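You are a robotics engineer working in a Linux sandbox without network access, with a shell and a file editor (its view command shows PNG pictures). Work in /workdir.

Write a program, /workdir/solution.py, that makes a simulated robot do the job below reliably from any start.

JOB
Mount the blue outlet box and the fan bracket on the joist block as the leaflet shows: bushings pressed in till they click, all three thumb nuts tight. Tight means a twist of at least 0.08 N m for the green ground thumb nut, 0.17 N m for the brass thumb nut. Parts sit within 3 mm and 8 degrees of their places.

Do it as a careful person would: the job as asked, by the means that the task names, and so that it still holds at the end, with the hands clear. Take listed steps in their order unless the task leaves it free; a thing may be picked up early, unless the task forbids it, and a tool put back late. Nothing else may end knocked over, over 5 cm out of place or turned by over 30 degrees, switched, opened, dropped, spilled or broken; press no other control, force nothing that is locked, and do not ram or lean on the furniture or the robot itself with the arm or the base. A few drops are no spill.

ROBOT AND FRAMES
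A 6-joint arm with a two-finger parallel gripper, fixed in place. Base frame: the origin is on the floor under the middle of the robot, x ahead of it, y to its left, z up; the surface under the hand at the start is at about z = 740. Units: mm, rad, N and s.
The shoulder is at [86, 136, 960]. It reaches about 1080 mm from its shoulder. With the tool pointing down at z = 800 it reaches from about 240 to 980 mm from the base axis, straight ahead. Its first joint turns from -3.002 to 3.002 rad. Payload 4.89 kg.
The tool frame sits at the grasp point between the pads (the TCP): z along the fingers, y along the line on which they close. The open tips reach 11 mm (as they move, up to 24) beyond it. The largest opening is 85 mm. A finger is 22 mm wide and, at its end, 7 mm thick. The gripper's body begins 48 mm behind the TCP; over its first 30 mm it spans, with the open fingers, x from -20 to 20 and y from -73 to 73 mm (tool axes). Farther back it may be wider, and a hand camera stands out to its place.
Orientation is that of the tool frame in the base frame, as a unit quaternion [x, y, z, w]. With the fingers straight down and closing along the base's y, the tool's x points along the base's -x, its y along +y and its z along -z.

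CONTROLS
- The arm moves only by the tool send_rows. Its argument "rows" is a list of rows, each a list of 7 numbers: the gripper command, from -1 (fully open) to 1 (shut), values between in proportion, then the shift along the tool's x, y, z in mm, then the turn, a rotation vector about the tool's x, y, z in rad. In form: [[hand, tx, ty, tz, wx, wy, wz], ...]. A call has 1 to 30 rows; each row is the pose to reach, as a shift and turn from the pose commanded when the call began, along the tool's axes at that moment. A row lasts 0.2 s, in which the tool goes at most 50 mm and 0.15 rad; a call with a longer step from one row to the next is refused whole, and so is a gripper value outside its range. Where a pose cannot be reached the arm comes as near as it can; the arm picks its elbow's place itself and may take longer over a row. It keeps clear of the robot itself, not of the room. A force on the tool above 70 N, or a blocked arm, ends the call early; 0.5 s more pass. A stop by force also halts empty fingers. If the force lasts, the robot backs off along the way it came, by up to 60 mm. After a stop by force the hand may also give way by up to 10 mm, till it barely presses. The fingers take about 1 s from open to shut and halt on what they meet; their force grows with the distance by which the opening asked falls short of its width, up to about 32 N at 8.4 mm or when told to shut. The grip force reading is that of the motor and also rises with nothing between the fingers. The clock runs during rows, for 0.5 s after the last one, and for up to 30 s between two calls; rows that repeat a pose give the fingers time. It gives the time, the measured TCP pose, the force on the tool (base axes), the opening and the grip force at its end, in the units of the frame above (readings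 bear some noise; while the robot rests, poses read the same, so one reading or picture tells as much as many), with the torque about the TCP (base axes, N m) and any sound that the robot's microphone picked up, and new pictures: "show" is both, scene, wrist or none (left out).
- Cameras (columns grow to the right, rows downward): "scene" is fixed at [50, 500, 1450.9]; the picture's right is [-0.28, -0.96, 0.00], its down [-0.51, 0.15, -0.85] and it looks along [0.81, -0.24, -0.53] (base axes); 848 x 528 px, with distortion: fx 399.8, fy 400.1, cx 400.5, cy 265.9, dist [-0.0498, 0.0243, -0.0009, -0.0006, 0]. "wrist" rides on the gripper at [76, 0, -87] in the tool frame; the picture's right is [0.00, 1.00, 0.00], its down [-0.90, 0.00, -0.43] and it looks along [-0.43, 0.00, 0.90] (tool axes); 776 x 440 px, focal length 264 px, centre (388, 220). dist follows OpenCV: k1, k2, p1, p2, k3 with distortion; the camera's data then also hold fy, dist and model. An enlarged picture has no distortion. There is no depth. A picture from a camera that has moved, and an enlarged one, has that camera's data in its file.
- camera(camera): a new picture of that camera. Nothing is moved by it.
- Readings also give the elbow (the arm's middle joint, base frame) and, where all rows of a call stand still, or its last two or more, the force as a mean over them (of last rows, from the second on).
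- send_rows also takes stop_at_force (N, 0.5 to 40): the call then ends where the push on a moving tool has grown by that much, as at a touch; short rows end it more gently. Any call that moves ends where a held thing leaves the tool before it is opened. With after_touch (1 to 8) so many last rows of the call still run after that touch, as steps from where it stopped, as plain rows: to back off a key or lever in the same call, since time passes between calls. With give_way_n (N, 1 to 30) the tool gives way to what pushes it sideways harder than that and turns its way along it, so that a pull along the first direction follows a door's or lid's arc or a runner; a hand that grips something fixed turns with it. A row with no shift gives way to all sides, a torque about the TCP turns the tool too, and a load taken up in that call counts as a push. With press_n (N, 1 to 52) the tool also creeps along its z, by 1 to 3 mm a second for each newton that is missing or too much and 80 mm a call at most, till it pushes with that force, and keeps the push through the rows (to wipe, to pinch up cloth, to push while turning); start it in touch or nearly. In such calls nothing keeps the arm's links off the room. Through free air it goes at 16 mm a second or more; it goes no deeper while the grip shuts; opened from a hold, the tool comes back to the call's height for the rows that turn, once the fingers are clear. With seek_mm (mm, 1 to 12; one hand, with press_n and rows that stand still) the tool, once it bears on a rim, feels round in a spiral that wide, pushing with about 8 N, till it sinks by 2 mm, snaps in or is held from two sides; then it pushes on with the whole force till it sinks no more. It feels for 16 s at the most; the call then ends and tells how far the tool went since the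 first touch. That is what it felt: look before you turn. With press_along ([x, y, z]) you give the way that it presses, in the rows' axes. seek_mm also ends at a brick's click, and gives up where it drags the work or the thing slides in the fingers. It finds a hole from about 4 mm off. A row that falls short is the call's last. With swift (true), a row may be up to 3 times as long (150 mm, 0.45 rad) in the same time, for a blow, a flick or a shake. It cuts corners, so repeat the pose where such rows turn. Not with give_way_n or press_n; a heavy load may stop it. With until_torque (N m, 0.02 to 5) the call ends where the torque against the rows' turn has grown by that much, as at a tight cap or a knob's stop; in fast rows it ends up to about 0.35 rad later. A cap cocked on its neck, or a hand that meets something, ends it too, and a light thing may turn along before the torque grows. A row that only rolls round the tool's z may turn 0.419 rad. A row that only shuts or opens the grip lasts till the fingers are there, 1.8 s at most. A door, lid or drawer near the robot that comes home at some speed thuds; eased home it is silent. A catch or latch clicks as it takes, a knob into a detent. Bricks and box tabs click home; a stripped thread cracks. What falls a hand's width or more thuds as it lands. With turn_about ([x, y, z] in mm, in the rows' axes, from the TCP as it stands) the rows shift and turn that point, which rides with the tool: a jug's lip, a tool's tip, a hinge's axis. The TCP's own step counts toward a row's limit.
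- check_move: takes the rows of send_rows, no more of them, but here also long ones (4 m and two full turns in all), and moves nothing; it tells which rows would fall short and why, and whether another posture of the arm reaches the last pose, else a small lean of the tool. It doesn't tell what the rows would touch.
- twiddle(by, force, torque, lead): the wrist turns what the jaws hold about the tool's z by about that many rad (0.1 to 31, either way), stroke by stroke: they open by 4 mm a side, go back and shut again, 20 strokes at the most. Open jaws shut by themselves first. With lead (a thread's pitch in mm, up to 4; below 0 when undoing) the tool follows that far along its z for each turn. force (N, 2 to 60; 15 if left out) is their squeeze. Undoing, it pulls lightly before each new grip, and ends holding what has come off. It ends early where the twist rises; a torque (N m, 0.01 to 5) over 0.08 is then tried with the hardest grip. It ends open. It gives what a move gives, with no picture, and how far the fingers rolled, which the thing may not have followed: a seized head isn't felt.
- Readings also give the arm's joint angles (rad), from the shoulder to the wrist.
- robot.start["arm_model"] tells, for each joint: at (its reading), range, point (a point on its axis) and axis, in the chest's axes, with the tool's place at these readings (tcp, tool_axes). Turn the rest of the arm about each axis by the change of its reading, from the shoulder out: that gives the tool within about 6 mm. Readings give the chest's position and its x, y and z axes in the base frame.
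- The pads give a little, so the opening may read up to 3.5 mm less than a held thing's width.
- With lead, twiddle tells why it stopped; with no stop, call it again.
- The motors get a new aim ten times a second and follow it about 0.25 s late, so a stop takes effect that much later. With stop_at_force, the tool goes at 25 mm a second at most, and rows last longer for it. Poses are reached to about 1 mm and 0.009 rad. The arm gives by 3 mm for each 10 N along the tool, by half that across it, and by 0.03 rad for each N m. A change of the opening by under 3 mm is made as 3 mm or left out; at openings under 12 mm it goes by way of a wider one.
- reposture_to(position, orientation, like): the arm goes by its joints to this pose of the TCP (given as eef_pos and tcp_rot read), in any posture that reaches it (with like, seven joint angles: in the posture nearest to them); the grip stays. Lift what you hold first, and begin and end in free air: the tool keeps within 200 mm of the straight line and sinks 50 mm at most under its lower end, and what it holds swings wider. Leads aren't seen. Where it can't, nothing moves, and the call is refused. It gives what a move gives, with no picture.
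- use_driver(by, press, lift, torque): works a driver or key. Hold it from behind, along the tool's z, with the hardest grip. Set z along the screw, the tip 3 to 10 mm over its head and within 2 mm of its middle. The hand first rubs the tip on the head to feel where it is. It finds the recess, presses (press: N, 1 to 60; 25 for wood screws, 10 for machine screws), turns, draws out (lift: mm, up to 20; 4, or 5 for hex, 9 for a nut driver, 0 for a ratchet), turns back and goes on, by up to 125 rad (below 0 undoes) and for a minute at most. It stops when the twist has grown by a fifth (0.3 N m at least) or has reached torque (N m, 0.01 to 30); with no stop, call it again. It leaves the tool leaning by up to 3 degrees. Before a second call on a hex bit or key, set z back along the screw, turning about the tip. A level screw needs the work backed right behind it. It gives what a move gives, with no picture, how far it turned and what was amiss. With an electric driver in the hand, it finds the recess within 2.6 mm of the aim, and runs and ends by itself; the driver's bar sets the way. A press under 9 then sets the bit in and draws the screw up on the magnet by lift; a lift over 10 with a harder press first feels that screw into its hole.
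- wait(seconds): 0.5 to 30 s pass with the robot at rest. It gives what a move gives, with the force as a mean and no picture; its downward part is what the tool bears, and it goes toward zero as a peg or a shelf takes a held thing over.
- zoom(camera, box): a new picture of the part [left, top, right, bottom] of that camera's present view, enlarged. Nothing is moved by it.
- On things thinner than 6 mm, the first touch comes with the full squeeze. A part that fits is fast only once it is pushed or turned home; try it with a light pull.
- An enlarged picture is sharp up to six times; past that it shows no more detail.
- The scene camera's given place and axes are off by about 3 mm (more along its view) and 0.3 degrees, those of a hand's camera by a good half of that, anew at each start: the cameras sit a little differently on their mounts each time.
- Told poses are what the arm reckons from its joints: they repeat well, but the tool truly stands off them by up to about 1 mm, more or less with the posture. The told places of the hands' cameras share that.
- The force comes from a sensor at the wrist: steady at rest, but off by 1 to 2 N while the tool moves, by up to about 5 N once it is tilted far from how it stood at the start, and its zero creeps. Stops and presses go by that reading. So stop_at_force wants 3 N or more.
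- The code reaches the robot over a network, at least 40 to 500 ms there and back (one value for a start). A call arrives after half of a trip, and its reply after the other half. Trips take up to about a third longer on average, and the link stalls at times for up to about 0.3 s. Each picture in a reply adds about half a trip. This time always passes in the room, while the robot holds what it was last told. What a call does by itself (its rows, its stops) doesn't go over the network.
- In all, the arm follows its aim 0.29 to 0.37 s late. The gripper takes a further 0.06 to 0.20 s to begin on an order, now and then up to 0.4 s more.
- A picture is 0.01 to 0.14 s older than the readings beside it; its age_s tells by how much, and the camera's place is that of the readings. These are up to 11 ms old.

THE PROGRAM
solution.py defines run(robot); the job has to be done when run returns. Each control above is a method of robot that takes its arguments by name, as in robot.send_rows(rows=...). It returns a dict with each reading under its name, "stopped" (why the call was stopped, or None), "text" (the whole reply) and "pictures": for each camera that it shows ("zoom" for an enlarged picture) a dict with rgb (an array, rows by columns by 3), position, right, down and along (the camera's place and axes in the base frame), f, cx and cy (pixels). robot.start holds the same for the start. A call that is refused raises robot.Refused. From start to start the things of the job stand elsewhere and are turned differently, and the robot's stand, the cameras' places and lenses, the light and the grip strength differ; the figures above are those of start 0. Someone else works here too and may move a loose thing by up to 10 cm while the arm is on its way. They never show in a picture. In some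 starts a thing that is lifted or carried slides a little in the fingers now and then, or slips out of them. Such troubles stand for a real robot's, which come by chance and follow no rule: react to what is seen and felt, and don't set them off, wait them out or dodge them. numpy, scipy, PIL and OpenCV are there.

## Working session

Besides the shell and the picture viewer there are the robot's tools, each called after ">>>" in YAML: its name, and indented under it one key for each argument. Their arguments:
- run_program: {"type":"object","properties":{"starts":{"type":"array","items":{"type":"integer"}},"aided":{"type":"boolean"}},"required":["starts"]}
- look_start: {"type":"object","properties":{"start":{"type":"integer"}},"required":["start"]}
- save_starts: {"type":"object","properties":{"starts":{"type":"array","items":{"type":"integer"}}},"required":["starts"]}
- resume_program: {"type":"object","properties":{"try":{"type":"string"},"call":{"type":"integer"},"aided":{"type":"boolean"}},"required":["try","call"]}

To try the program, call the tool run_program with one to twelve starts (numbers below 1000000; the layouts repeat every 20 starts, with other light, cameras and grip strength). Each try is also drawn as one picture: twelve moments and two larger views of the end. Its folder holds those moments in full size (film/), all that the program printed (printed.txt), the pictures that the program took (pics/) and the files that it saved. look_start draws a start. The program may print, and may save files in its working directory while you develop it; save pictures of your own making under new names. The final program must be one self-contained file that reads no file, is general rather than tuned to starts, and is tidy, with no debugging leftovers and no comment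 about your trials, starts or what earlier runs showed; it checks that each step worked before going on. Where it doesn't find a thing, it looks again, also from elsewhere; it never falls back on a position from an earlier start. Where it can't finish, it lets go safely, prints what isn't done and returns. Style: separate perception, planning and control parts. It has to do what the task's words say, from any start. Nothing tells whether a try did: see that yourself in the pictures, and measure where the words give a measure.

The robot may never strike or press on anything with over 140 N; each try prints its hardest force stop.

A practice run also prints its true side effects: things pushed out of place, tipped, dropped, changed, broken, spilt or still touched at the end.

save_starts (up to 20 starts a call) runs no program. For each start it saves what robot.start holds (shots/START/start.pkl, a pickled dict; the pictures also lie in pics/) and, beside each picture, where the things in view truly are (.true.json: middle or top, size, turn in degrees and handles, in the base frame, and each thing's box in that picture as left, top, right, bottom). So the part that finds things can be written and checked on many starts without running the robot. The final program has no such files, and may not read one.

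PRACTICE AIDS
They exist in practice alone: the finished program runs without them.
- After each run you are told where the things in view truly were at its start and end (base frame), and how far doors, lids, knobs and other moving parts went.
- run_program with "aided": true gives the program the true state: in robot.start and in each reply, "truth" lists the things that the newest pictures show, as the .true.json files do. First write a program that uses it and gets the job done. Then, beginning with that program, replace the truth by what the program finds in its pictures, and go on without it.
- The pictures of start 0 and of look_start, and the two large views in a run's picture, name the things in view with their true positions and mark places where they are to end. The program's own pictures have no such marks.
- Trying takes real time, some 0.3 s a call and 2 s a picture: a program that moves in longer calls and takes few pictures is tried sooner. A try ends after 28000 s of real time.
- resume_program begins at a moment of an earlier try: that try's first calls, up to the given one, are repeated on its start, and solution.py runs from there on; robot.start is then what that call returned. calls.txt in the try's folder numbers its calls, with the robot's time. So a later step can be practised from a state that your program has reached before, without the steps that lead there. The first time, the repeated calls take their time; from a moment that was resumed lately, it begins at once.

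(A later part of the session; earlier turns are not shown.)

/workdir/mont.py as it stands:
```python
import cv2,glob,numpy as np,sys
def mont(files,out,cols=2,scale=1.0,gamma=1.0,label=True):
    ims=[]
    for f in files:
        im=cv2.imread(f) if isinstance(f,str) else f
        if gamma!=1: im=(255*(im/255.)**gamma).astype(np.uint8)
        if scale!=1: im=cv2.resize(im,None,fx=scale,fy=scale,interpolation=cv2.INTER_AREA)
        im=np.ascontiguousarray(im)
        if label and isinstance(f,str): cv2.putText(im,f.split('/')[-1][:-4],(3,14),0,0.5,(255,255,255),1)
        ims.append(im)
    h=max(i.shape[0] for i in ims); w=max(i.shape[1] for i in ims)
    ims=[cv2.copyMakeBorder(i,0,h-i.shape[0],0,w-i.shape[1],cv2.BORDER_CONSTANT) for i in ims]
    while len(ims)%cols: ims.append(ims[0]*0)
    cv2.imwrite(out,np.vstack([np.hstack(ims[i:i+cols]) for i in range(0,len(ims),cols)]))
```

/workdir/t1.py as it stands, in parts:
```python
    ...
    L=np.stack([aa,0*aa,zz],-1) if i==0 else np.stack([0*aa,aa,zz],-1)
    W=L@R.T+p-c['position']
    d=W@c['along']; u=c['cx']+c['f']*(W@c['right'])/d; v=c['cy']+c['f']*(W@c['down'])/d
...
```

```bash
mkdir -p /workdir/src; cd /workdir/src; cat > a_geometry.py <<'E'
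"""Mounts the outlet box and the fan bracket on the joist block, in the leaflet's order.

Parts of this file: geometry and part models, perception, planning, control, the job.
Lengths are in mm and angles in rad; a pose is a 4 x 4 matrix.
"""
from collections import namedtuple
from functools import lru_cache
from itertools import product

import cv2
import numpy as np
from scipy import ndimage
from scipy.spatial.transform import Rotation

# ======================================================================================
# Geometry
# ======================================================================================

X, Y, Z = np.eye(3)
DEG = np.pi / 180


def unit(v):
    v = np.asarray(v, float)
    return v / np.maximum(np.linalg.norm(v, axis=-1, keepdims=True), 1e-12)


def length(v):
    return float(np.linalg.norm(v))


def angle_between(a, b):
    return float(np.arccos(np.clip(unit(a) @ unit(b), -1, 1)))


def wrap(angle):
    return (angle + np.pi) % (2 * np.pi) - np.pi


def pose(rotation=np.eye(3), position=(0, 0, 0)):
    matrix = np.eye(4)
    matrix[:3, :3], matrix[:3, 3] = rotation, position
    return matrix


def shift(*offset):
    return pose(position=np.ravel(offset))


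def turn(vector):
    return pose(cv2.Rodrigues(np.asarray(vector, float))[0])


def twist(vector):
    """The pose for a shift followed by a rotation vector."""
    return shift(vector[:3]) @ turn(vector[3:])


def untwist(matrix):
    return np.r_[matrix[:3, 3], Rotation.from_matrix(matrix[:3, :3]).as_rotvec()]


def inverse(matrix):
    rotation = matrix[:3, :3].T
    return pose(rotation, -rotation @ matrix[:3, 3])


def carry(matrix, points):
    return np.asarray(points) @ matrix[:3, :3].T + matrix[:3, 3]


def swing(start, end):
    """The shortest rotation that takes one direction to another."""
    axis = np.cross(start, end)
    if length(axis) < 1e-9:
        axis = np.cross(start, X if abs(start[0]) < 0.9 else Y)
    return turn(unit(axis) * angle_between(start, end))


def blend(start, end, share):
    return start @ twist(untwist(inverse(start) @ end) * share)


def heading(vector):
    return float(np.arctan2(vector[1], vector[0]))


def tilt_of(matrix):
    return angle_between(matrix[:3, 2], Z)


class Cone:
    """An upright frustum."""

    def __init__(self, x, y, r0, z0, r1, z1):
        self.x, self.y, self.r0, self.z0, self.r1, self.z1 = x, y, r0, z0, r1, z1
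        self.slope = (r1 - r0) / (z1 - z0)

    def distance(self, p, overlap=0.0):
        z = p[..., 2]
        radius = self.r0 + self.slope * (np.clip(z, self.z0, self.z1) - self.z0)
        side = np.hypot(p[..., 0] - self.x, p[..., 1] - self.y) - radius
        return combine(side, np.maximum(self.z0 - z, z - self.z1) - overlap)

    def curves(self, step):
        for r, z in ((self.r0, self.z0), (self.r1, self.z1)):
            a = np.linspace(0, 2 * np.pi, max(12, int(2 * np.pi * r / step)), endpoint=False)
            yield (np.c_[self.x + r * np.cos(a), self.y + r * np.sin(a), z + 0 * a],
                   np.c_[-np.sin(a), np.cos(a), 0 * a])

    def outline(self, eye, step):
        """The two lines along which an eye sees the mantle end."""
        away = np.hypot(eye[0] - self.x, eye[1] - self.y)
        if self.slope or away < 1.5 * self.r0:
            return
        for sign in (-1, 1):
            a = heading(eye[:2] - (self.x, self.y)) + sign * np.arccos(self.r0 / away)
            x, y = self.x + self.r0 * np.cos(a), self.y + self.r0 * np.sin(a)
            yield segment((x, y, self.z0), (x, y, self.z1), step)


class Prism:
    """A convex polygon (counter-clockwise) drawn out along the last of the given axes."""

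    def __init__(self, corners, low, high, axes=(0, 1, 2)):
        self.corners, self.low, self.high = np.array(corners, float), low, high
        self.axes = list(axes)
        sides = unit(np.roll(self.corners, -1, 0) - self.corners)
        self.normals = np.c_[sides[:, 1], -sides[:, 0]]
        self.offsets = (self.normals * self.corners).sum(1)

    def distance(self, p, overlap=0.0):
        u, v, w = (p[..., axis] for axis in self.axes)
        side = np.maximum.reduce([u * a + v * b - c
                                  for (a, b), c in zip(self.normals, self.offsets)])
        return combine(side, np.maximum(self.low - w, w - self.high) - overlap)

    def curves(self, step):
        order = np.argsort(self.axes)
        for a, b in zip(self.corners, np.roll(self.corners, -1, 0)):
            for start, end in (((*a, self.low), (*b, self.low)), ((*a, self.high), (*b, self.high)),
                               ((*a, self.low), (*a, self.high))):
                yield segment(np.array(start)[order], np.array(end)[order], step)

    def outline(self, eye, step):
        return ()


def combine(side, end):
    both = np.hypot(np.maximum(side, 0), np.maximum(end, 0))
    return both + np.minimum(np.maximum(side, end), 0)


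def segment(start, end, step):
    start, end = np.array(start, float), np.array(end, float)
    count = int(round(length(end - start) / step))
    shares = (np.arange(count)[:, None] + 0.5) / max(count, 1)
    return start + shares * (end - start), np.tile(unit(end - start), (count, 1))


def slab(x0, x1, y0, y1, z0, z1):
    return Prism([(x0, y0), (x1, y0), (x1, y1), (x0, y1)], z0, z1)


def lathe(profile, at=(0, 0)):
    """The cones of a turned piece, from its (radius, height) profile."""
    return [Cone(*at, *a, *b) for a, b in zip(profile, profile[1:]) if b[1] > a[1]]


def rod(radius, z0, z1, at=(0, 0)):
    return lathe([(radius, z0), (radius, z1)], at)


class Shape:
    """Solids less cuts, plus things set into the cuts, with the edges that a camera can see."""

    def __init__(self, solids, cuts=(), inserts=(), step=2.0):
        self.solids, self.cuts, self.inserts, self.step = solids, list(cuts), list(inserts), step
        curves = [c for piece in solids + self.cuts + self.inserts for c in piece.curves(step)]
        points, tangents = (np.vstack(column) for column in zip(*curves))
        keep = np.zeros(len(points), bool)
        keep[np.unique(points.round(2) + 0.0, axis=0, return_index=True)[1]] = True
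        keep &= np.abs(self.distance(points)) < 0.31
        self.points, self.tangents = points[keep], tangents[keep]
        self.middle = (self.points.min(0) + self.points.max(0)) / 2
        self.radius = np.linalg.norm(self.points - self.middle, axis=1).max()

    def distance(self, p):
        """About the signed distance of points from the surface."""
        d = np.minimum.reduce([piece.distance(p) for piece in self.solids])
        for piece in self.cuts:
            d = np.maximum(d, -piece.distance(p, 0.3))
        for piece in self.inserts:
            d = np.minimum(d, piece.distance(p))
        return d

    def hides(self, points, eye):
        """Which points lie behind this shape for the eye (all in the shape's frame)."""
        rays = unit(eye - points)
        along = ((self.middle - points) * rays).sum(1)
        chord = self.radius ** 2 + along ** 2 - ((self.middle - points) ** 2).sum(1)
        near = (chord > 0) & (along + np.sqrt(np.abs(chord)) > 0.5)
        half = np.sqrt(chord[near])
        first = np.maximum(along[near] - half, 0.5)
        last = np.minimum(along[near] + half, np.linalg.norm(eye - points[near], axis=1))
        shares = np.linspace(0, 1, int(np.clip(2 * self.radius, 24, 90))) ** 1.6
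        steps = first[:, None] + (last - first)[:, None] * shares
        samples = points[near, None] + steps[..., None] * rays[near, None]
        hidden = np.zeros(len(points), bool)
        hidden[near] = (self.distance(samples.astype(np.float32)) < -0.08).any(1)
        return hidden

    def edges_from(self, eye):
        """The points and tangents of the edges that are in sight of the eye."""
        lines = [line for piece in self.solids + self.inserts
                 for line in piece.outline(eye, self.step)]
        points = np.vstack([self.points] + [line[0] for line in lines])
        tangents = np.vstack([self.tangents] + [line[1] for line in lines])
        seen = ~self.hides(points, eye) & (self.distance(points) < 0.31)
        return points[seen], tangents[seen]
E
cat > b_models.py <<'E'


# ======================================================================================
# Models of the kit and of the hand
# ======================================================================================

STUDS = [(42.0, -42.0), (-42.0, 42.0)]
CABLE_HOLES = [(28.0, 28.0), (-28.0, -28.0)]
STUD_HEIGHT = 64.0

BLOCK = Shape([slab(-70, 70, -95, 95, -38, 0), slab(-72, 72, -110, 110, -44, -38)]
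              + [c for at in STUDS for c in lathe([(3, 0), (3, 63), (2, STUD_HEIGHT)], at)],
              [c for at in CABLE_HOLES for c in rod(13.5, -38, 0, at)], step=4)
BOX = Shape([slab(-59.5, 59.5, -59.5, 59.5, 0, 38)],
            [slab(-57, 57, -57, 57, 2.5, 38)]
            + [c for at in STUDS for c in rod(4.4, 0, 2.5, at)]
            + [c for at in CABLE_HOLES for c in rod(11.3, 0, 2.5, at)],
            lathe([(7, 2.5), (7, 6), (2.5, 6), (2.5, 14)]), step=3.5)
GREEN = Shape(lathe([(7, 0), (7, 5), (9.8, 5), (9.8, 14.3), (9, 15)]), rod(2.9, 0, 15), step=1.3)
BRASS = Shape(lathe([(8, 0), (8, 5), (11.8, 5), (11.8, 14.3), (11, 15)]), rod(3.4, 0, 15), step=1.5)
BUSHING = Shape(lathe([(9.5, 0), (10.5, 1), (10.5, 7), (14, 7), (14, 18)]),
                lathe([(7, 0), (7, 17), (8, 18)]), step=2)
SPACER = Shape(rod(7, 0, 36), lathe([(4.4, 0), (3.5, 0.9), (3.5, 35.1), (4.4, 36)]), step=1.5)
ISOLATOR = Shape(rod(11, 0, 9), lathe([(4.7, 0), (3.7, 1), (3.7, 8), (4.7, 9)]), step=1.5)
WASHER = Shape(rod(11, 0, 2), rod(3.5, 0, 2), step=1.5)
E
cat > c_vision.py <<'E'


# ======================================================================================
# Perception: pictures and model fitting
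# ======================================================================================

Body = namedtuple('Body', 'shape pose')
Fit = namedtuple('Fit', 'pose support')


class View:
    """A picture of the hand camera, with the camera's pose and what hides things in it."""

    def __init__(self, picture, correction=np.eye(4), screens=()):
        axes = np.array([picture[name] for name in ('right', 'down', 'along')], float).T
        self.told = pose(Rotation.from_matrix(axes).as_matrix(), picture['position'])
        self.pose = self.told @ correction
        self.rgb = np.asarray(picture['rgb'], np.float32)
        self.f, self.centre = picture['f'], np.array([picture['cx'], picture['cy']]) - 0.5
        self.size = np.array(self.rgb.shape[1::-1])
        self.screens = list(screens)
        self.slopes = {}

    @property
    def eye(self):
        return self.pose[:3, 3]

    def project(self, points):
        local = carry(inverse(self.pose), points)
        return self.centre + self.f * local[..., :2] / np.maximum(local[..., 2:], 1e-3)

    def ray(self, pixels):
        flat = (np.asarray(pixels, float) - self.centre) / self.f
        return unit(np.concatenate([flat, np.ones_like(flat[..., :1])], -1)) @ self.pose[:3, :3].T

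    def on_plane(self, pixels, z):
        rays = self.ray(pixels)
        return self.eye + rays * (z - self.eye[2]) / rays[..., 2:]

    def holds(self, pixels, margin=0):
        return ((pixels >= margin) & (pixels <= self.size - 1 - margin)).all(-1)

    def scale_at(self, point):
        """Pixels per mm at a point."""
        return self.f / carry(inverse(self.pose), point)[2]

    def gradient(self, blur):
        """The colour gradient along columns and rows, in units of the picture's grain."""
        if blur not in self.slopes:
            smooth = cv2.GaussianBlur(self.rgb, (0, 0), blur)
            gx, gy = (cv2.Sobel(smooth, cv2.CV_32F, *order) for order in ((1, 0), (0, 1)))
            grain = np.percentile(np.sqrt((gx * gx + gy * gy).sum(2))[::3, ::3], 40) + 1.0
            self.slopes[blur] = gx / np.float32(grain), gy / np.float32(grain)
        return self.slopes[blur]

    def screened(self, points):
        hidden = np.zeros(len(points), bool)
        for shape, place in self.screens:
            back = inverse(place)
            hidden |= shape.hides(carry(back, points), carry(back, self.eye))
        return hidden


def sample(image, pixels):
    pixels = np.asarray(pixels, np.float32)
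    return cv2.remap(image, pixels[..., 0], pixels[..., 1], cv2.INTER_LINEAR,
                     borderMode=cv2.BORDER_REPLICATE)


def visible_edges(view, shape, place):
    points, tangents = shape.edges_from(carry(inverse(place), view.eye))
    world = carry(place, points)
    seen = view.holds(view.project(world), 4)
    seen[seen] = ~view.screened(world[seen])
    return points[seen], tangents[seen]


def draw_edges(view, place, points, tangents):
    """Where edge points fall in the picture, and their normals there."""
    pixels = view.project(carry(place, points))
    along = unit(view.project(carry(place, points + 0.1 * tangents)) - pixels)
    return pixels, np.stack([-along[..., 1], along[..., 0]], -1)


def find_edges(view, pixels, normals, reach):
    """For each point: the offset along its normal to the likeliest edge, and a weight."""
    steps = np.arange(-np.ceil(reach) - 1, np.ceil(reach) + 1.5)
    grid = pixels[:, None] + steps[:, None] * normals[:, None]
    gx, gy = (sample(image, grid) for image in view.gradient(1.2))
    nx, ny = normals[:, 0, None, None], normals[:, 1, None, None]
    across = np.linalg.norm(gx * nx + gy * ny, axis=-1)
    lengthwise = np.linalg.norm(gx * ny - gy * nx, axis=-1)
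    before, here, after = across[:, :-2], across[:, 1:-1], across[:, 2:]
    peak = (here > before) & (here >= after) & (here > 1.8 * lengthwise[:, 1:-1]) & (here > 1.8)
    weight = peak * here ** 2 / (here ** 2 + 9)
    best = np.argmax(weight * np.exp(-(steps[1:-1] / reach) ** 2 * 1.5), 1)
    a, b, c = (profile[np.arange(len(best)), best] for profile in (before, here, after))
    offsets = steps[1:-1][best] + np.clip((c - a) / np.maximum(2 * (2 * b - a - c), 1e-6), -1, 1)
    return offsets, weight[np.arange(len(best)), best]


def edge_equations(view, place, points, tangents, reach):
    """Misfits (px), weights, and their derivatives by the body's and the camera's twist."""
    pixels, normals = draw_edges(view, place, points, tangents)
    offsets, weights = find_edges(view, pixels, normals, reach)
    relative = inverse(view.pose) @ place
    local = carry(relative, points)
    slope = np.c_[normals, -(normals * local[:, :2]).sum(1) / local[:, 2]] * view.f / local[:, 2:]
    own = slope @ relative[:3, :3]
    weights = weights / (1 + (offsets / (0.35 * reach)) ** 2)
    return (offsets, weights, np.c_[own, np.cross(points, own)],
            -np.c_[slope, np.cross(local, slope)])


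def fit_pose(views, shape, place, reach=2.0, spread=(4, 4, 4, 0.2, 0.2, 0.2)):
    """Draws a shape onto the edges in the views, from a guess that is within reach (mm).

    spread tells how far each coordinate may leave the guess, in the shape's frame.
    support is the share of the visible edges that the pictures confirm.
    """
    guess, prior = place, np.diag(1 / np.square(spread))
    scales = [view.scale_at(carry(place, shape.middle)) for view in views]
    for step, share in enumerate((1, 1, 0.7, 0.5, 0.35, 0.25, 0.15, 0.1, 0, 0)):
        if step in (0, 3, 7):
            edges = [visible_edges(view, shape, place) for view in views]
        matrix, vector = prior.copy(), -prior @ untwist(inverse(guess) @ place)
        confirmed = 0.0
        for view, scale, (points, tangents) in zip(views, scales, edges):
            if len(points):
                pixels = max(2.5, 0.25 * scale, share * reach * scale)
                offsets, weights, slopes, _ = edge_equations(view, place, points, tangents, pixels)
                matrix += slopes.T * weights @ slopes / pixels ** 2
                vector += slopes.T * weights @ offsets / pixels ** 2
                confirmed += np.minimum(2 * weights, 1).sum()
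        place = place @ twist(np.linalg.solve(matrix, vector))
    return Fit(place, confirmed / max(sum(len(points) for points, _ in edges), 30))


def calibrate(views, shape, place):
    """The correction of the camera's told pose, and the pose of the fixed shape in the views."""
    correction = np.eye(4)
    prior = np.diag(np.r_[np.zeros(6), 1 / np.square([2, 2, 2, 0.004, 0.004, 0.004])])
    edges = [visible_edges(view, shape, place) for view in views]
    for reach in (10, 10, 8, 6, 4, 4, 3, 3, 3):
        matrix, vector = prior.copy(), -prior @ np.r_[np.zeros(6), untwist(correction)]
        for view, (points, tangents) in zip(views, edges):
            offsets, weights, own, lens = edge_equations(view, place, points, tangents, reach)
            slopes = np.c_[own, lens]
            matrix += slopes.T * weights @ slopes / reach ** 2
            vector += slopes.T * weights @ offsets / reach ** 2
        change = np.linalg.solve(matrix, vector)
        place, correction = place @ twist(change[:6]), correction @ twist(change[6:])
        for view in views:
            view.pose = view.told @ correction
    return correction, place
E
cd ..; cat > dev.py <<'E'
import glob,pickle,json,sys,time
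_src=''.join(open(f).read() for f in sorted(glob.glob('/workdir/src/[a-y]_*.py')))
open('/tmp/_all.py','w').write(_src)
exec(compile(_src,'/tmp/_all.py','exec'))
from mont import mont
np.set_printoptions(precision=2,suppress=True,linewidth=200)
def overlay(view,bodies,gamma=0.75,crop=None):
    im=(255*(view.rgb[:,:,::-1]/255.)**gamma).astype('u1').copy()
    for shape,place in bodies:
        p,t=visible_edges(view,shape,place)
        if not len(p): continue
        px,n=draw_edges(view,place,p,t); o,w=find_edges(view,px,n,3)
        for q,ww,oo in zip(px,w,o): cv2.circle(im,tuple(int(x) for x in np.round(q*16)),20,(0,255,255) if ww>0.2 and abs(oo)<1.5 else (255,0,255),-1,cv2.LINE_AA,4)
    if crop:
        c=view.project(carry(bodies[0][1],bodies[0][0].middle)); x=int(np.clip(c[0]-crop/2,0,im.shape[1]-crop)); im=im[:,x:x+crop]
    return im
def curve_report(views,shape,place,reach=5):
    """per-curve offsets"""
    for piece in shape.solids+shape.cuts+shape.inserts:
        for k,(pts,tan) in enumerate(piece.curves(shape.step/2)):
            if not len(pts): continue
            ok0=np.abs(shape.distance(pts))<0.31
            A=[];b=[]
            if isinstance(piece,Cone): d1=np.cross(tan,Z); d2=np.tile(Z,(len(pts),1))
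            elif abs(tan[0,2])>0.9: d1=np.tile(X,(len(pts),1)); d2=np.tile(Y,(len(pts),1))
            else: d1=np.cross(tan,Z); d2=np.tile(Z,(len(pts),1))
            for v in views:
                s=ok0&~shape.hides(pts,carry(inverse(place),v.eye))&v.holds(v.project(carry(place,pts)),4)
                if not s.any(): continue
                o,w,own,_=edge_equations(v,place,pts[s],tan[s],reach)
                cols=[(own[:,:3]*d1[s]).sum(1),(own[:,:3]*d2[s]).sum(1)]
                if isinstance(piece,Cone): cols+=[own[:,0],own[:,1]] if (piece.x or piece.y) else []
                A.append(np.array(cols).T*np.sqrt(w)[:,None]); b.append(o*np.sqrt(w))
            if not A: continue
            A=np.vstack(A);b=np.concatenate(b); n=(np.abs(A).sum(1)>0).sum()
            if n<6: continue
            x=np.linalg.solve(A.T@A+np.eye(A.shape[1]),A.T@b)
            desc=f"circle@{piece.x},{piece.y} r={(piece.r0,piece.r1)[k]} z={(piece.z0,piece.z1)[k]}" if isinstance(piece,Cone) else f"line {pts.mean(0)} n{d1[0]}"
            print('  ',desc,'->',x,f'n={n}/{len(b)}')
E
cat > t2.py <<'E'
from dev import *
D=pickle.load(open('runs/005_start2/views.pkl','rb'))
V=lambda n,c=np.eye(4):[View(d[3],c) for d in D if d[0]==n]
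vs=V('block'); t=time.time()
corr,P=calibrate(vs,BLOCK,shift(548,-190,793)); print(time.time()-t)
print(untwist(corr)*[1,1,1,1e3,1e3,1e3],untwist(P)*[1,1,1,1e3,1e3,1e3])
for v in vs:
    f=fit_pose([v],BLOCK,P,1.5); print(untwist(inverse(P)@f.pose)*[1,1,1,1e3,1e3,1e3],round(f.support,2))
curve_report(vs,BLOCK,P,8)
mont([overlay(v,[(BLOCK,P)]) for v in (vs[0],vs[2],vs[4],vs[9])],'pics/a.png')
pickle.dump(corr,open('corr2.pkl','wb'))
E
python3 t2.py
```

```text
0.8419976234436035
[ 0.37  2.71 -0.78  6.26 -0.73 -0.69] [ 547.25 -191.34  795.25   -7.5    -1.24   -0.62]
[ -0.41   0.18   0.89   6.55 -10.68   0.43] 0.66
[-0.13 -0.13  1.21  2.62 12.54  0.83] 0.67
[ 0.67  0.29  0.09 -2.91  9.29 -4.96] 0.57
[-0.47 -0.15 -0.44  6.97 -0.77 -6.18] 0.6
[ 0.1  -0.24  0.86  3.95  4.44 -0.32] 0.7
[ -0.23   0.67  -1.49  12.31  -5.04 -10.76] 0.55
[-0.62 -0.25 -1.16 -5.1   7.21  4.02] 0.64
[-0.08 -0.2  -0.55 -4.38 -5.28  2.24] 0.67
[-0.2  -0.05 -0.54 -6.06 -2.15  1.24] 0.67
[-0.11 -0.37 -0.9  -4.56  8.54 -0.26] 0.77
[ -0.59   0.12   1.23   5.31 -10.22   0.35] 0.65
   line [  0. -95. -38.] n[ 0. -1.  0.] -> [0.58 1.54] n=51/51
   line [  0. -95.   0.] n[ 0. -1.  0.] -> [ 0.29 -0.38] n=647/673
   line [-70. -95. -19.] n[1. 0. 0.] -> [ 1.48 -0.86] n=58/60
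   line [ 70.   0. -38.] n[1. 0. 0.] -> [-1.06  0.03] n=90/90
   line [70.  0.  0.] n[1. 0. 0.] -> [-0.5  -3.03] n=964/971
   line [ 70. -95. -19.] n[1. 0. 0.] -> [0.32 0.16] n=51/58
   line [  0.  95. -38.] n[ 0.  1. -0.] -> [ 0.38 -0.11] n=14/14
   line [ 0. 95.  0.] n[ 0.  1. -0.] -> [0.43 0.12] n=648/667
   line [ 70.  95. -19.] n[1. 0. 0.] -> [-1.45  0.17] n=17/22
   line [-70.   0. -38.] n[-1.  0.  0.] -> [-0.6  -0.12] n=355/355
   line [-70.   0.   0.] n[-1.  0.  0.] -> [-0.61 -0.59] n=962/971
   line [-70.  95. -19.] n[1. 0. 0.] -> [1.  0.3] n=75/77
   line [   0. -110.  -44.] n[ 0. -1.  0.] -> [ 0.28 -0.05] n=12/12
   line [   0. -110.  -38.] n[ 0. -1.  0.] -> [0.11 0.6 ] n=223/229
   line [ 72.   0. -44.] n[1. 0. 0.] -> [-0.13  0.  ] n=92/92
   line [ 72.   0. -38.] n[1. 0. 0.] -> [-0.05 -1.5 ] n=197/200
   line [  0. 110. -38.] n[ 0.  1. -0.] -> [ 0.66 -1.06] n=258/261
   line [-72.   0. -44.] n[-1.  0.  0.] -> [ 0.16 -3.78] n=295/295
   line [-72.   0. -38.] n[-1.  0.  0.] -> [ 0.29 -0.51] n=414/423
   line [-72. 110. -41.] n[1. 0. 0.] -> [-0.15 -0.05] n=9/10
   circle@42.0,-42.0 r=3 z=0 -> [ 0.03 -0.49 -0.32 -0.13] n=67/77
   circle@42.0,-42.0 r=3 z=63 -> [-0.28 -0.32  0.06 -0.08] n=100/125
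   circle@42.0,-42.0 r=3 z=63 -> [-0.28 -0.32  0.06 -0.08] n=100/125
   circle@42.0,-42.0 r=2 z=64.0 -> [-0.05 -0.65 -0.13 -0.22] n=97/132
   circle@-42.0,42.0 r=3 z=0 -> [ 0.25  0.57 -0.65  0.07] n=58/72
   circle@-42.0,42.0 r=3 z=63 -> [-0.26 -0.41 -0.04 -0.06] n=107/130
   circle@-42.0,42.0 r=3 z=63 -> [-0.26 -0.41 -0.04 -0.06] n=107/130
   circle@-42.0,42.0 r=2 z=64.0 -> [-0.01 -0.36  0.18 -0.04] n=100/132
   circle@28.0,28.0 r=13.5 z=-38 -> [ 0.21 -0.93 -0.47  0.19] n=115/131
   circle@28.0,28.0 r=13.5 z=0 -> [-0.09 -0.32 -0.34  0.06] n=462/462
   circle@-28.0,-28.0 r=13.5 z=-38 -> [ 0.13 -0.87 -0.97 -0.11] n=113/144
   circle@-28.0,-28.0 r=13.5 z=0 -> [-0.09 -0.2  -0.61 -0.15] n=457/457
```

View /workdir/pics/a.png

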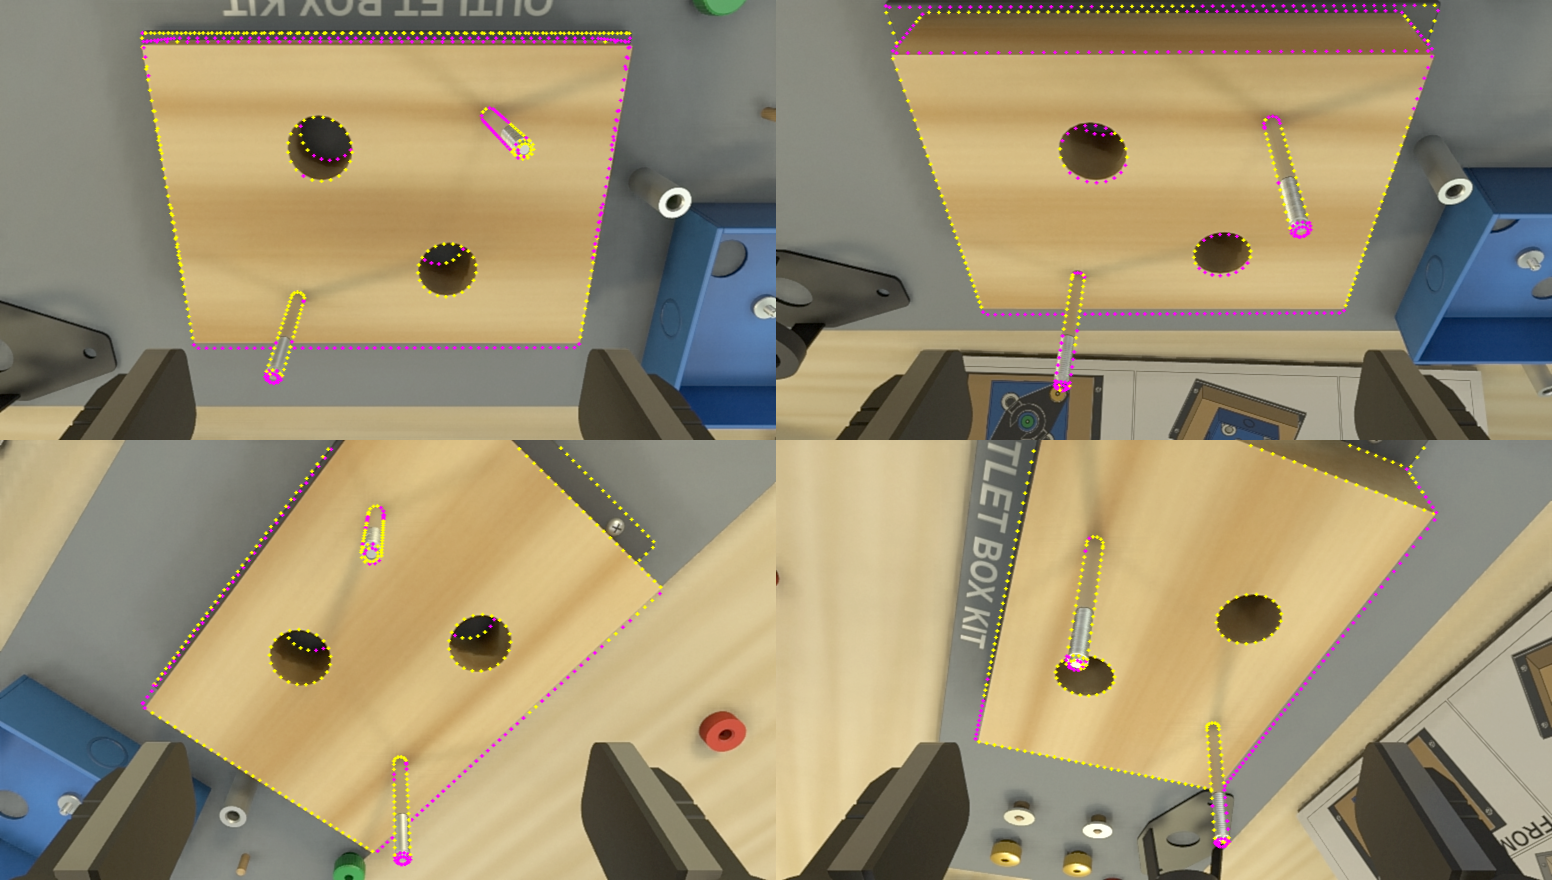

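```bash
cd /workdir; cat >> dev.py <<'E'
def fit_dims(views,build,dims,place,lens=False,reaches=(12,10,8,6,4,4,3,3,3),corr=np.eye(4),level=False,fixed=()):
    names=[n for n in dims if n not in fixed]; dims=dict(dims); d0=dict(dims)
    for reach in reaches:
        shape=build(**dims); alt=[build(**{**dims,n:dims[n]+0.001}) for n in names]
        K=12+len(names); M=np.diag(np.r_[1e-3*np.ones(3),[1e9 if level else 1]*2,1,([.25]*3+[1/0.004**2]*3 if lens else [1e12]*6),0.3*np.ones(len(names))]); b=np.zeros(K); rms=[]
        for v in views:
            eye=carry(inverse(place),v.eye)
            def allp(s):
                L=[l for pc in s.solids+s.inserts for l in pc.outline(eye,s.step)]+[c for pc in s.solids+s.cuts+s.inserts for c in pc.curves(s.step)]
                return np.vstack([l[0] for l in L]),np.vstack([l[1] for l in L])
            p,t=allp(shape); s=(np.abs(shape.distance(p))<0.31)&~shape.hides(p,eye)&v.holds(v.project(carry(place,p)),4)
            o,w,own,ln=edge_equations(v,place,p[s],t[s],reach)
            cols=[]
            for a in alt:
                q=allp(a)[0]
                cols.append((own[:,:3]*(q[s]-p[s])).sum(1)/0.001 if len(q)==len(p) else 0*o)
            J=np.c_[own,ln,np.array(cols).T]; M+=J.T*w@J; b+=J.T*w@o; rms.append(np.sqrt((w*o*o).sum()/w.sum()))
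        x=np.linalg.solve(M,b); place=place@twist(x[:6])
        if lens:
            corr=corr@twist(x[6:12])
            for v in views: v.pose=v.told@corr
        for n,dx in zip(names,x[12:]): dims[n]+=dx
    print({k:round(float(v),2) for k,v in dims.items()},'rms',np.array(rms),'pose',untwist(place)*[1,1,1,1e3,1e3,1e3])
    return dims,place,corr
E
cat > t2.py <<'E'
from dev import *
D=pickle.load(open('runs/005_start2/views.pkl','rb'))
V=lambda n,c=np.eye(4):[View(d[3],c) for d in D if d[0]==n]
vs=V('block')
def blk(a,b,h,pa,pb,pt,sx,sy,hx,hy,hr,sh,sr,tr,ch):
    return Shape([slab(-a,a,-b,b,-h,0), slab(-pa,pa,-pb,pb,-h-pt,-h)]+[c for at in ((sx,-sy),(-sx,sy)) for c in lathe([(sr,0),(sr,sh-ch),(tr,sh)],at)],[c for at in ((hx,hy),(-hx,-hy)) for c in rod(hr,-h,0,at)],step=3.1)
d,P,corr=fit_dims(vs,blk,dict(a=68,b=95,h=38,pa=72,pb=110,pt=6,sx=42,sy=42,hx=28,hy=28,hr=13.5,sh=64,sr=3,tr=2,ch=1),shift(548,-190,793),lens=True,reaches=(12,12,10,10,8,8,6,6,4,4,3,3,3))
print(untwist(corr)*[1,1,1,1e3,1e3,1e3])
S=blk(**d)
for v in vs:
    f=fit_pose([v],S,P,1.5); print(untwist(inverse(P)@f.pose)*[1,1,1,1e3,1e3,1e3],round(f.support,2))
pickle.dump(corr,open('corr2.pkl','wb'))
mont([overlay(v,[(S,P)]) for v in (vs[2],vs[9])]+[overlay(v,[]) for v in V('bracket')],'pics/a.png')
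E
python3 t2.py
```

```text
{'a': 67.82, 'b': 94.69, 'h': 37.55, 'pa': 69.7, 'pb': 109.29, 'pt': -0.45, 'sx': 41.87, 'sy': 41.86, 'hx': 27.91, 'hy': 27.93, 'hr': 13.33, 'sh': 61.83, 'sr': 2.88, 'tr': 1.56, 'ch': 1.05} rms [0.41 0.55 0.46 0.45 0.61 0.7  0.37 0.47 0.4  1.03 0.48] pose [ 546.77 -191.35  794.19   -2.67    6.     -0.78]
[ 0.17  1.24  1.77  2.39 -0.21 -0.77]
[ 0.04  0.17 -0.04 -0.42 -0.79  0.41] 0.91
[ 0.18 -0.18  0.39 -1.75 -0.89  0.96] 0.88
[ 0.15 -0.13 -0.42  0.65 -0.68 -1.05] 0.92
[ 0.   -0.11 -0.21 -1.18  0.58 -0.45] 0.9
[ 0.32  0.09 -0.03  1.65 -0.61  0.03] 0.88
[-0.03  0.63 -0.67  2.68 -0.13  0.8 ] 0.91
[-0.06  0.08  0.15 -0.87 -1.9   0.87] 0.92
[-0.06 -0.03  0.36 -0.44 -0.32 -0.7 ] 0.89
[-0.01  0.17  0.01 -1.86 -0.62  0.68] 0.9
[ 0.45 -0.15  0.45 -1.43 -1.36 -1.12] 0.92
[-0.21  0.11  0.11 -0.58 -0.99  0.24] 0.91
```

View /workdir/pics/a.png

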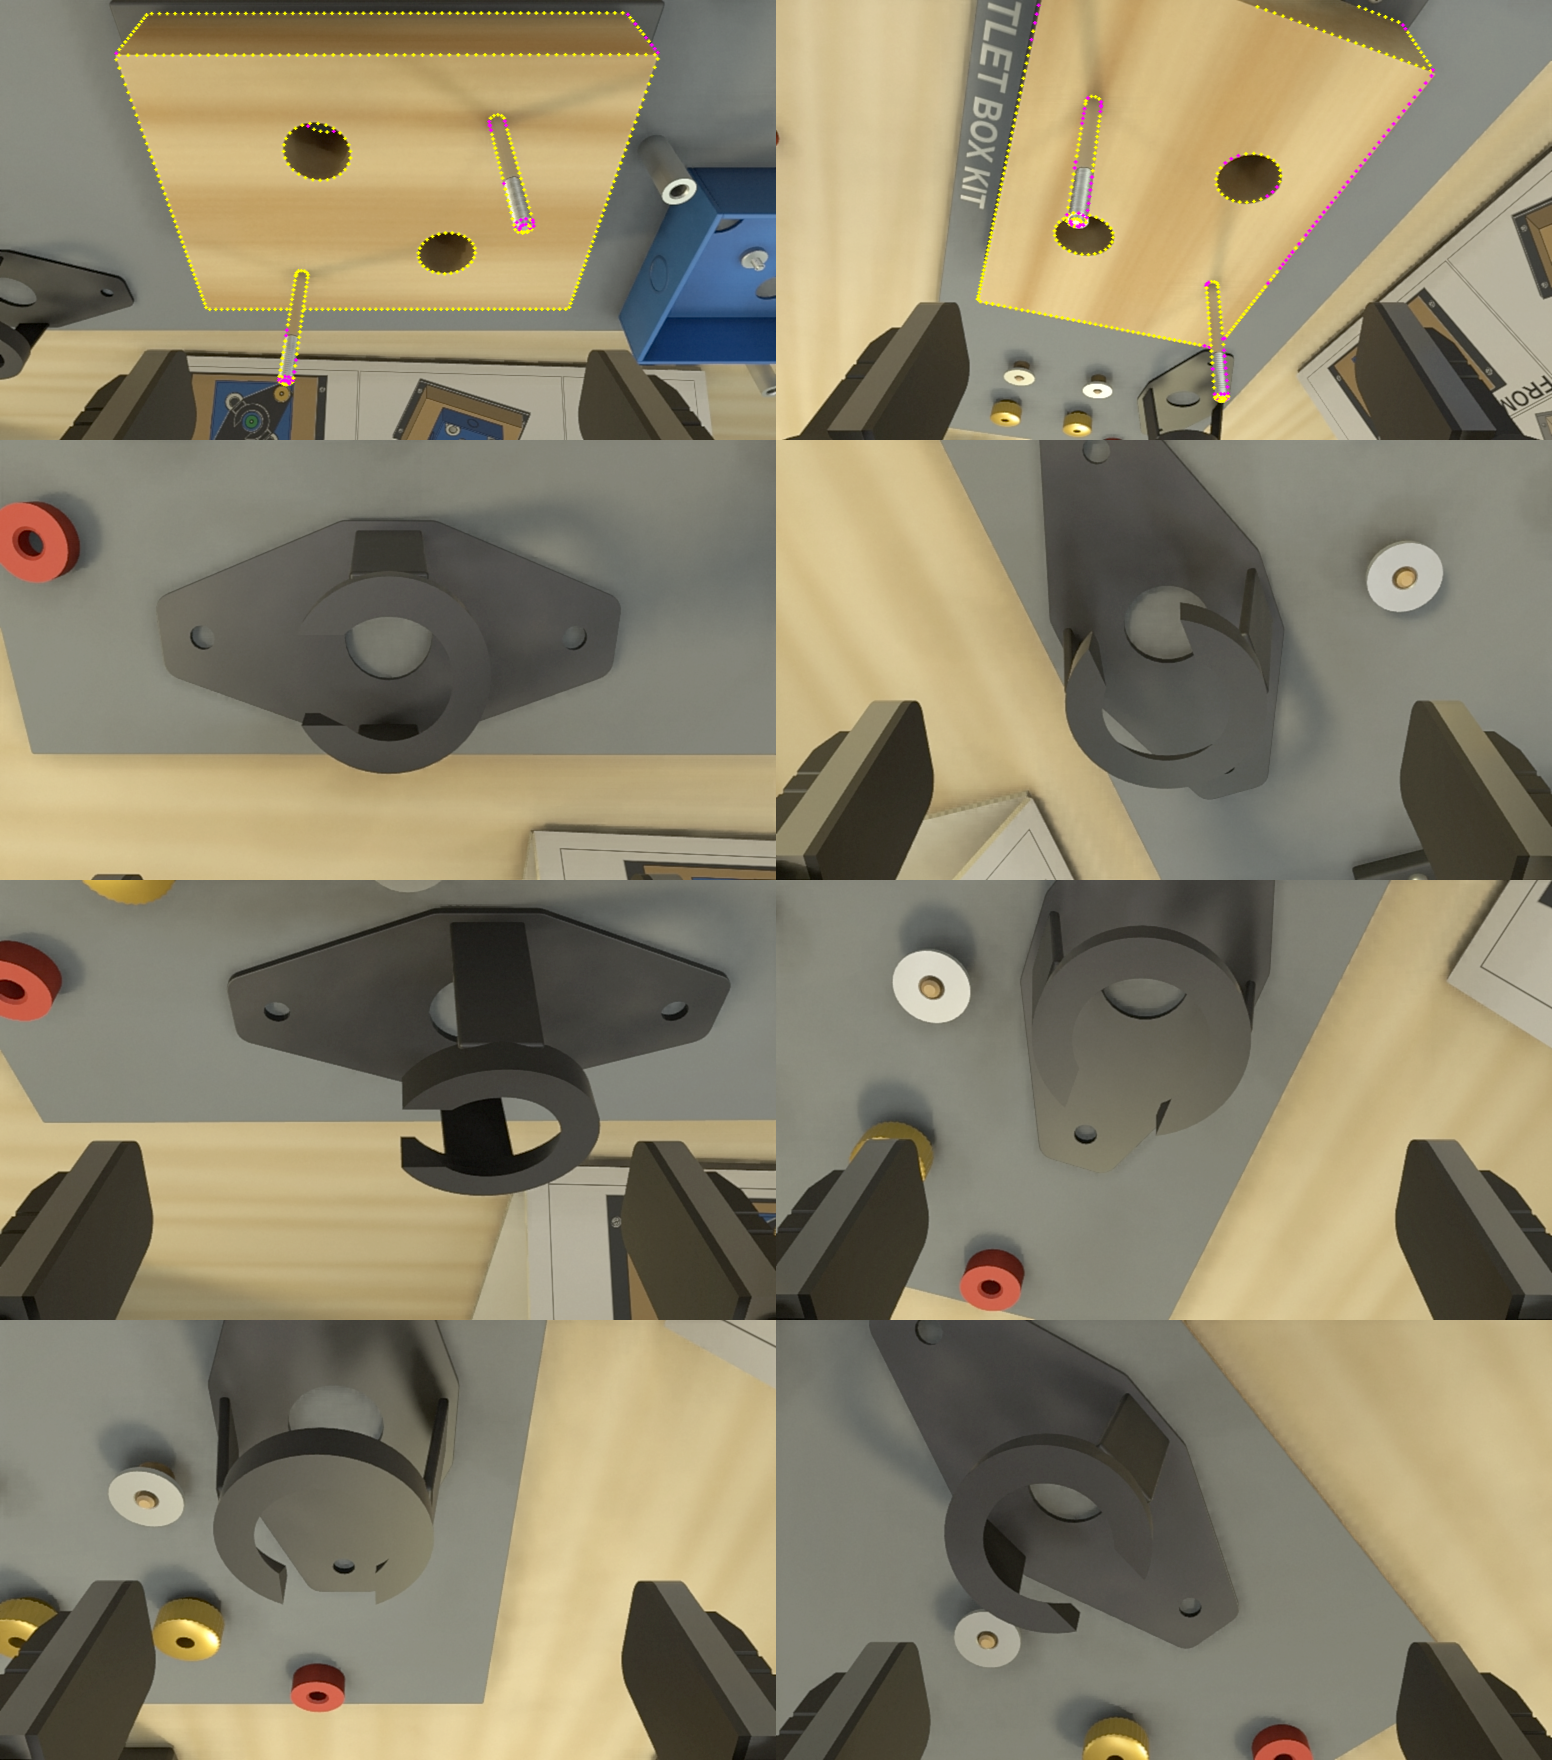

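```bash
cd /workdir; cat > t3.py <<'E'
from dev import *
D=pickle.load(open('runs/005_start2/views.pkl','rb'))
V=lambda n,c=np.eye(4):[View(d[3],c) for d in D if d[0]==n]
vs=V('block')
def blk(a,b,h,pa,pb,pt,sx,sy,hx,hy,hr,sh,sr,tr,ch):
    return Shape([slab(-a,a,-b,b,-h,0)]+[c for at in ((sx,-sy),(-sx,sy)) for c in lathe([(sr,0),(sr,sh-ch),(tr,sh)],at)],[c for at in ((hx,hy),(-hx,-hy)) for c in rod(hr,-h,0,at)],step=3.1)
d,P,corr=fit_dims(vs,blk,dict(a=68,b=95,h=38,pa=72,pb=110,pt=6,sx=42,sy=42,hx=28,hy=28,hr=13.5,sh=64,sr=3,tr=2,ch=1),shift(548,-190,793),lens=True,reaches=(12,12,10,10,8,8,6,6,4,4,3,3,3),fixed=('a','b','pa','pb','pt'))
print(untwist(corr)*[1,1,1,1e3,1e3,1e3]); pickle.dump(corr,open('corr2.pkl','wb'))
v=V('bracket',corr)[0]
for p in [(343,81),(438,81),(623,157),(613,235),(165,235),(155,157),(202,197),(575,197),(346,195),(433,195),(356,91),(421,91)]: print(p,v.on_plane(np.array(p),753))
for p in [(389,137),(389,333),(389,177),(389,300),(302,195),(302,285),(492,240)]: print(p,v.on_plane(np.array(p),800))
def box(a,h,w,fl,sx,sr,hx,hr,br,bh,gr,gh):
    return Shape([slab(-a,a,-a,a,0,h)],[slab(-w,w,-w,w,fl,h)]+[c for at in ((sx,-sx),(-sx,sx)) for c in rod(sr,0,fl,at)]+[c for at in ((hx,hx),(-hx,-hx)) for c in rod(hr,0,fl,at)],lathe([(br,fl),(br,bh),(gr,bh),(gr,gh)]),step=2.03)
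vs=V('box',corr)
d,P,_=fit_dims(vs,box,dict(a=59.5,h=38,w=57,fl=2.5,sx=42,sr=4.4,hx=28,hr=11.3,br=7,bh=6,gr=2.5,gh=14),shift(617,20.5,750),reaches=(8,8,6,6,5,4,4,3,3,3,3))
ims=[overlay(vs[1],[(box(**d),P)],crop=440),overlay(vs[4],[(box(**d),P)],crop=440)]
def nut(r,h,cr,ch,tr,c,b): return Shape(lathe([(cr,0),(cr,ch),(r,ch),(r,h-c),(tr,h)]),rod(b,0,h),step=0.93)
def ring(r,h,b,c): return Shape(rod(r,0,h),lathe([(b+c,0),(b,c),(b,h-c),(b+c,h)]),step=0.93)
def wash(r,h,b): return Shape(rod(r,0,h),rod(b,0,h),step=0.93)
def bush(r,h,cr,ch,b,c): return Shape(lathe([(cr,0),(cr,ch),(r,ch),(r,h)]),lathe([(b,0),(b,h-c),(b+c,h)]),step=0.93)
for n,f,d,p,fx in (('brass',nut,dict(r=11.8,h=15,cr=8,ch=5,tr=11,c=0.7,b=3.4),(518,-485,749),'h'),('green',nut,dict(r=9.8,h=15,cr=7,ch=5,tr=9,c=0.7,b=2.9),(460,-46,749),'h'),('washer',wash,dict(r=11,h=2,b=3.5),(518,-420,758),''),('iso',ring,dict(r=11,h=9,b=3.7,c=1),(355,-257,740),''),('spacer',ring,dict(r=7,h=36,b=3.5,c=.9),(547,-59,749),''),('bush',bush,dict(r=14,h=18,cr=10,ch=7,b=7,c=1),(604,159,749),'h')):
    vs=V(n,corr); print(n)
    vs=[v for v in vs if v.holds(v.project(np.array(p,float)),10)]
    if not vs: continue
    P=fit_pose(vs,f(**d),shift(np.array(p)+[-1,-1,0.5]),3,(4,4,4,.01,.01,.01)).pose
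    d,P,_=fit_dims(vs,f,d,P,level=True,fixed=(fx,),reaches=(8,8,6,6,4,4,4))
    ims+=[overlay(v,[(f(**d),P)],crop=440) for v in vs[-1:]]
mont(ims,'pics/a.png',cols=4)
E
python3 t3.py
```

```text
{'a': 68.0, 'b': 95.0, 'h': 37.75, 'pa': 72.0, 'pb': 110.0, 'pt': 6.0, 'sx': 41.98, 'sy': 41.98, 'hx': 27.99, 'hy': 28.01, 'hr': 13.37, 'sh': 62.03, 'sr': 2.89, 'tr': 1.56, 'ch': 1.03} rms [0.41 0.53 0.49 0.41 0.61 0.69 0.37 0.49 0.4  1.06 0.49] pose [ 546.75 -191.35  794.25   -2.64    5.95   -0.67]
[ 0.16  1.38  1.03  2.6  -0.14 -0.83]
(343, 81) [ 614.84 -438.87  753.  ]
(438, 81) [ 614.81 -410.94  753.  ]
(623, 157) [ 636.6 -353.3  753. ]
(613, 235) [ 661.29 -352.82  753.  ]
(165, 235) [ 661.49 -497.75  753.  ]
(155, 157) [ 636.78 -497.36  753.  ]
(202, 197) [ 649.12 -484.33  753.  ]
(575, 197) [ 648.97 -366.58  753.  ]
(346, 195) [ 648.43 -438.84  753.  ]
(433, 195) [ 648.4  -411.41  753.  ]
(356, 91) [ 617.6 -435.1  753. ]
(421, 91) [ 617.58 -415.88  753.  ]
(389, 137) [ 623.93 -425.36  800.  ]
(389, 333) [ 674.78 -425.27  800.  ]
(389, 177) [ 633.29 -425.35  800.  ]
(389, 300) [ 665.27 -425.28  800.  ]
(302, 195) [ 637.68 -446.64  800.  ]
(302, 285) [ 661.11 -447.89  800.  ]
(492, 240) [ 648.99 -399.37  800.  ]
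{'a': 59.3, 'h': 37.35, 'w': 56.62, 'fl': 2.17, 'sx': 41.96, 'sr': 4.15, 'hx': 27.96, 'hr': 11.4, 'br': 6.74, 'bh': 6.38, 'gr': 2.12, 'gh': 15.21} rms [0.52 0.55 0.46 0.41 0.51] pose [617.14  20.68 748.61  -3.22   6.05  -0.48]
brass
{'r': 12.03, 'h': 15.0, 'cr': 7.68, 'ch': 4.95, 'tr': 11.3, 'c': 0.74, 'b': 3.43} rms [1.11 1.05 0.86] pose [ 517.55 -485.7   747.34   -1.23   -9.87   -0.01]
green
{'r': 9.81, 'h': 15.0, 'cr': 7.19, 'ch': 4.87, 'tr': 9.08, 'c': 0.88, 'b': 2.92} rms [1.81 0.8  0.79] pose [459.39 -47.42 747.9   -1.03   1.77   0.02]
washer
{'r': 10.98, 'h': 1.99, 'b': 3.81} rms [1.09 1.91 0.71] pose [ 517.38 -420.87  756.16    3.46   -5.27    0.01]
iso
{'r': 11.04, 'h': 8.98, 'b': 3.7, 'c': 1.04} rms [0.63 0.79 0.6 ] pose [ 353.96 -258.24  738.56    0.06    1.17    0.01]
spacer
{'r': 7.0, 'h': 35.98, 'b': 3.53, 'c': 0.82} rms [1.2  0.48 1.59] pose [546.2  -60.17 748.08  -4.23   4.7    0.05]
bush
{'r': 14.16, 'h': 18.0, 'cr': 10.6, 'ch': 6.09, 'b': 6.95, 'c': 0.99} rms [0.83 0.93 1.37] pose [603.5  157.99 748.1   -3.98   5.49  -0.17]
```

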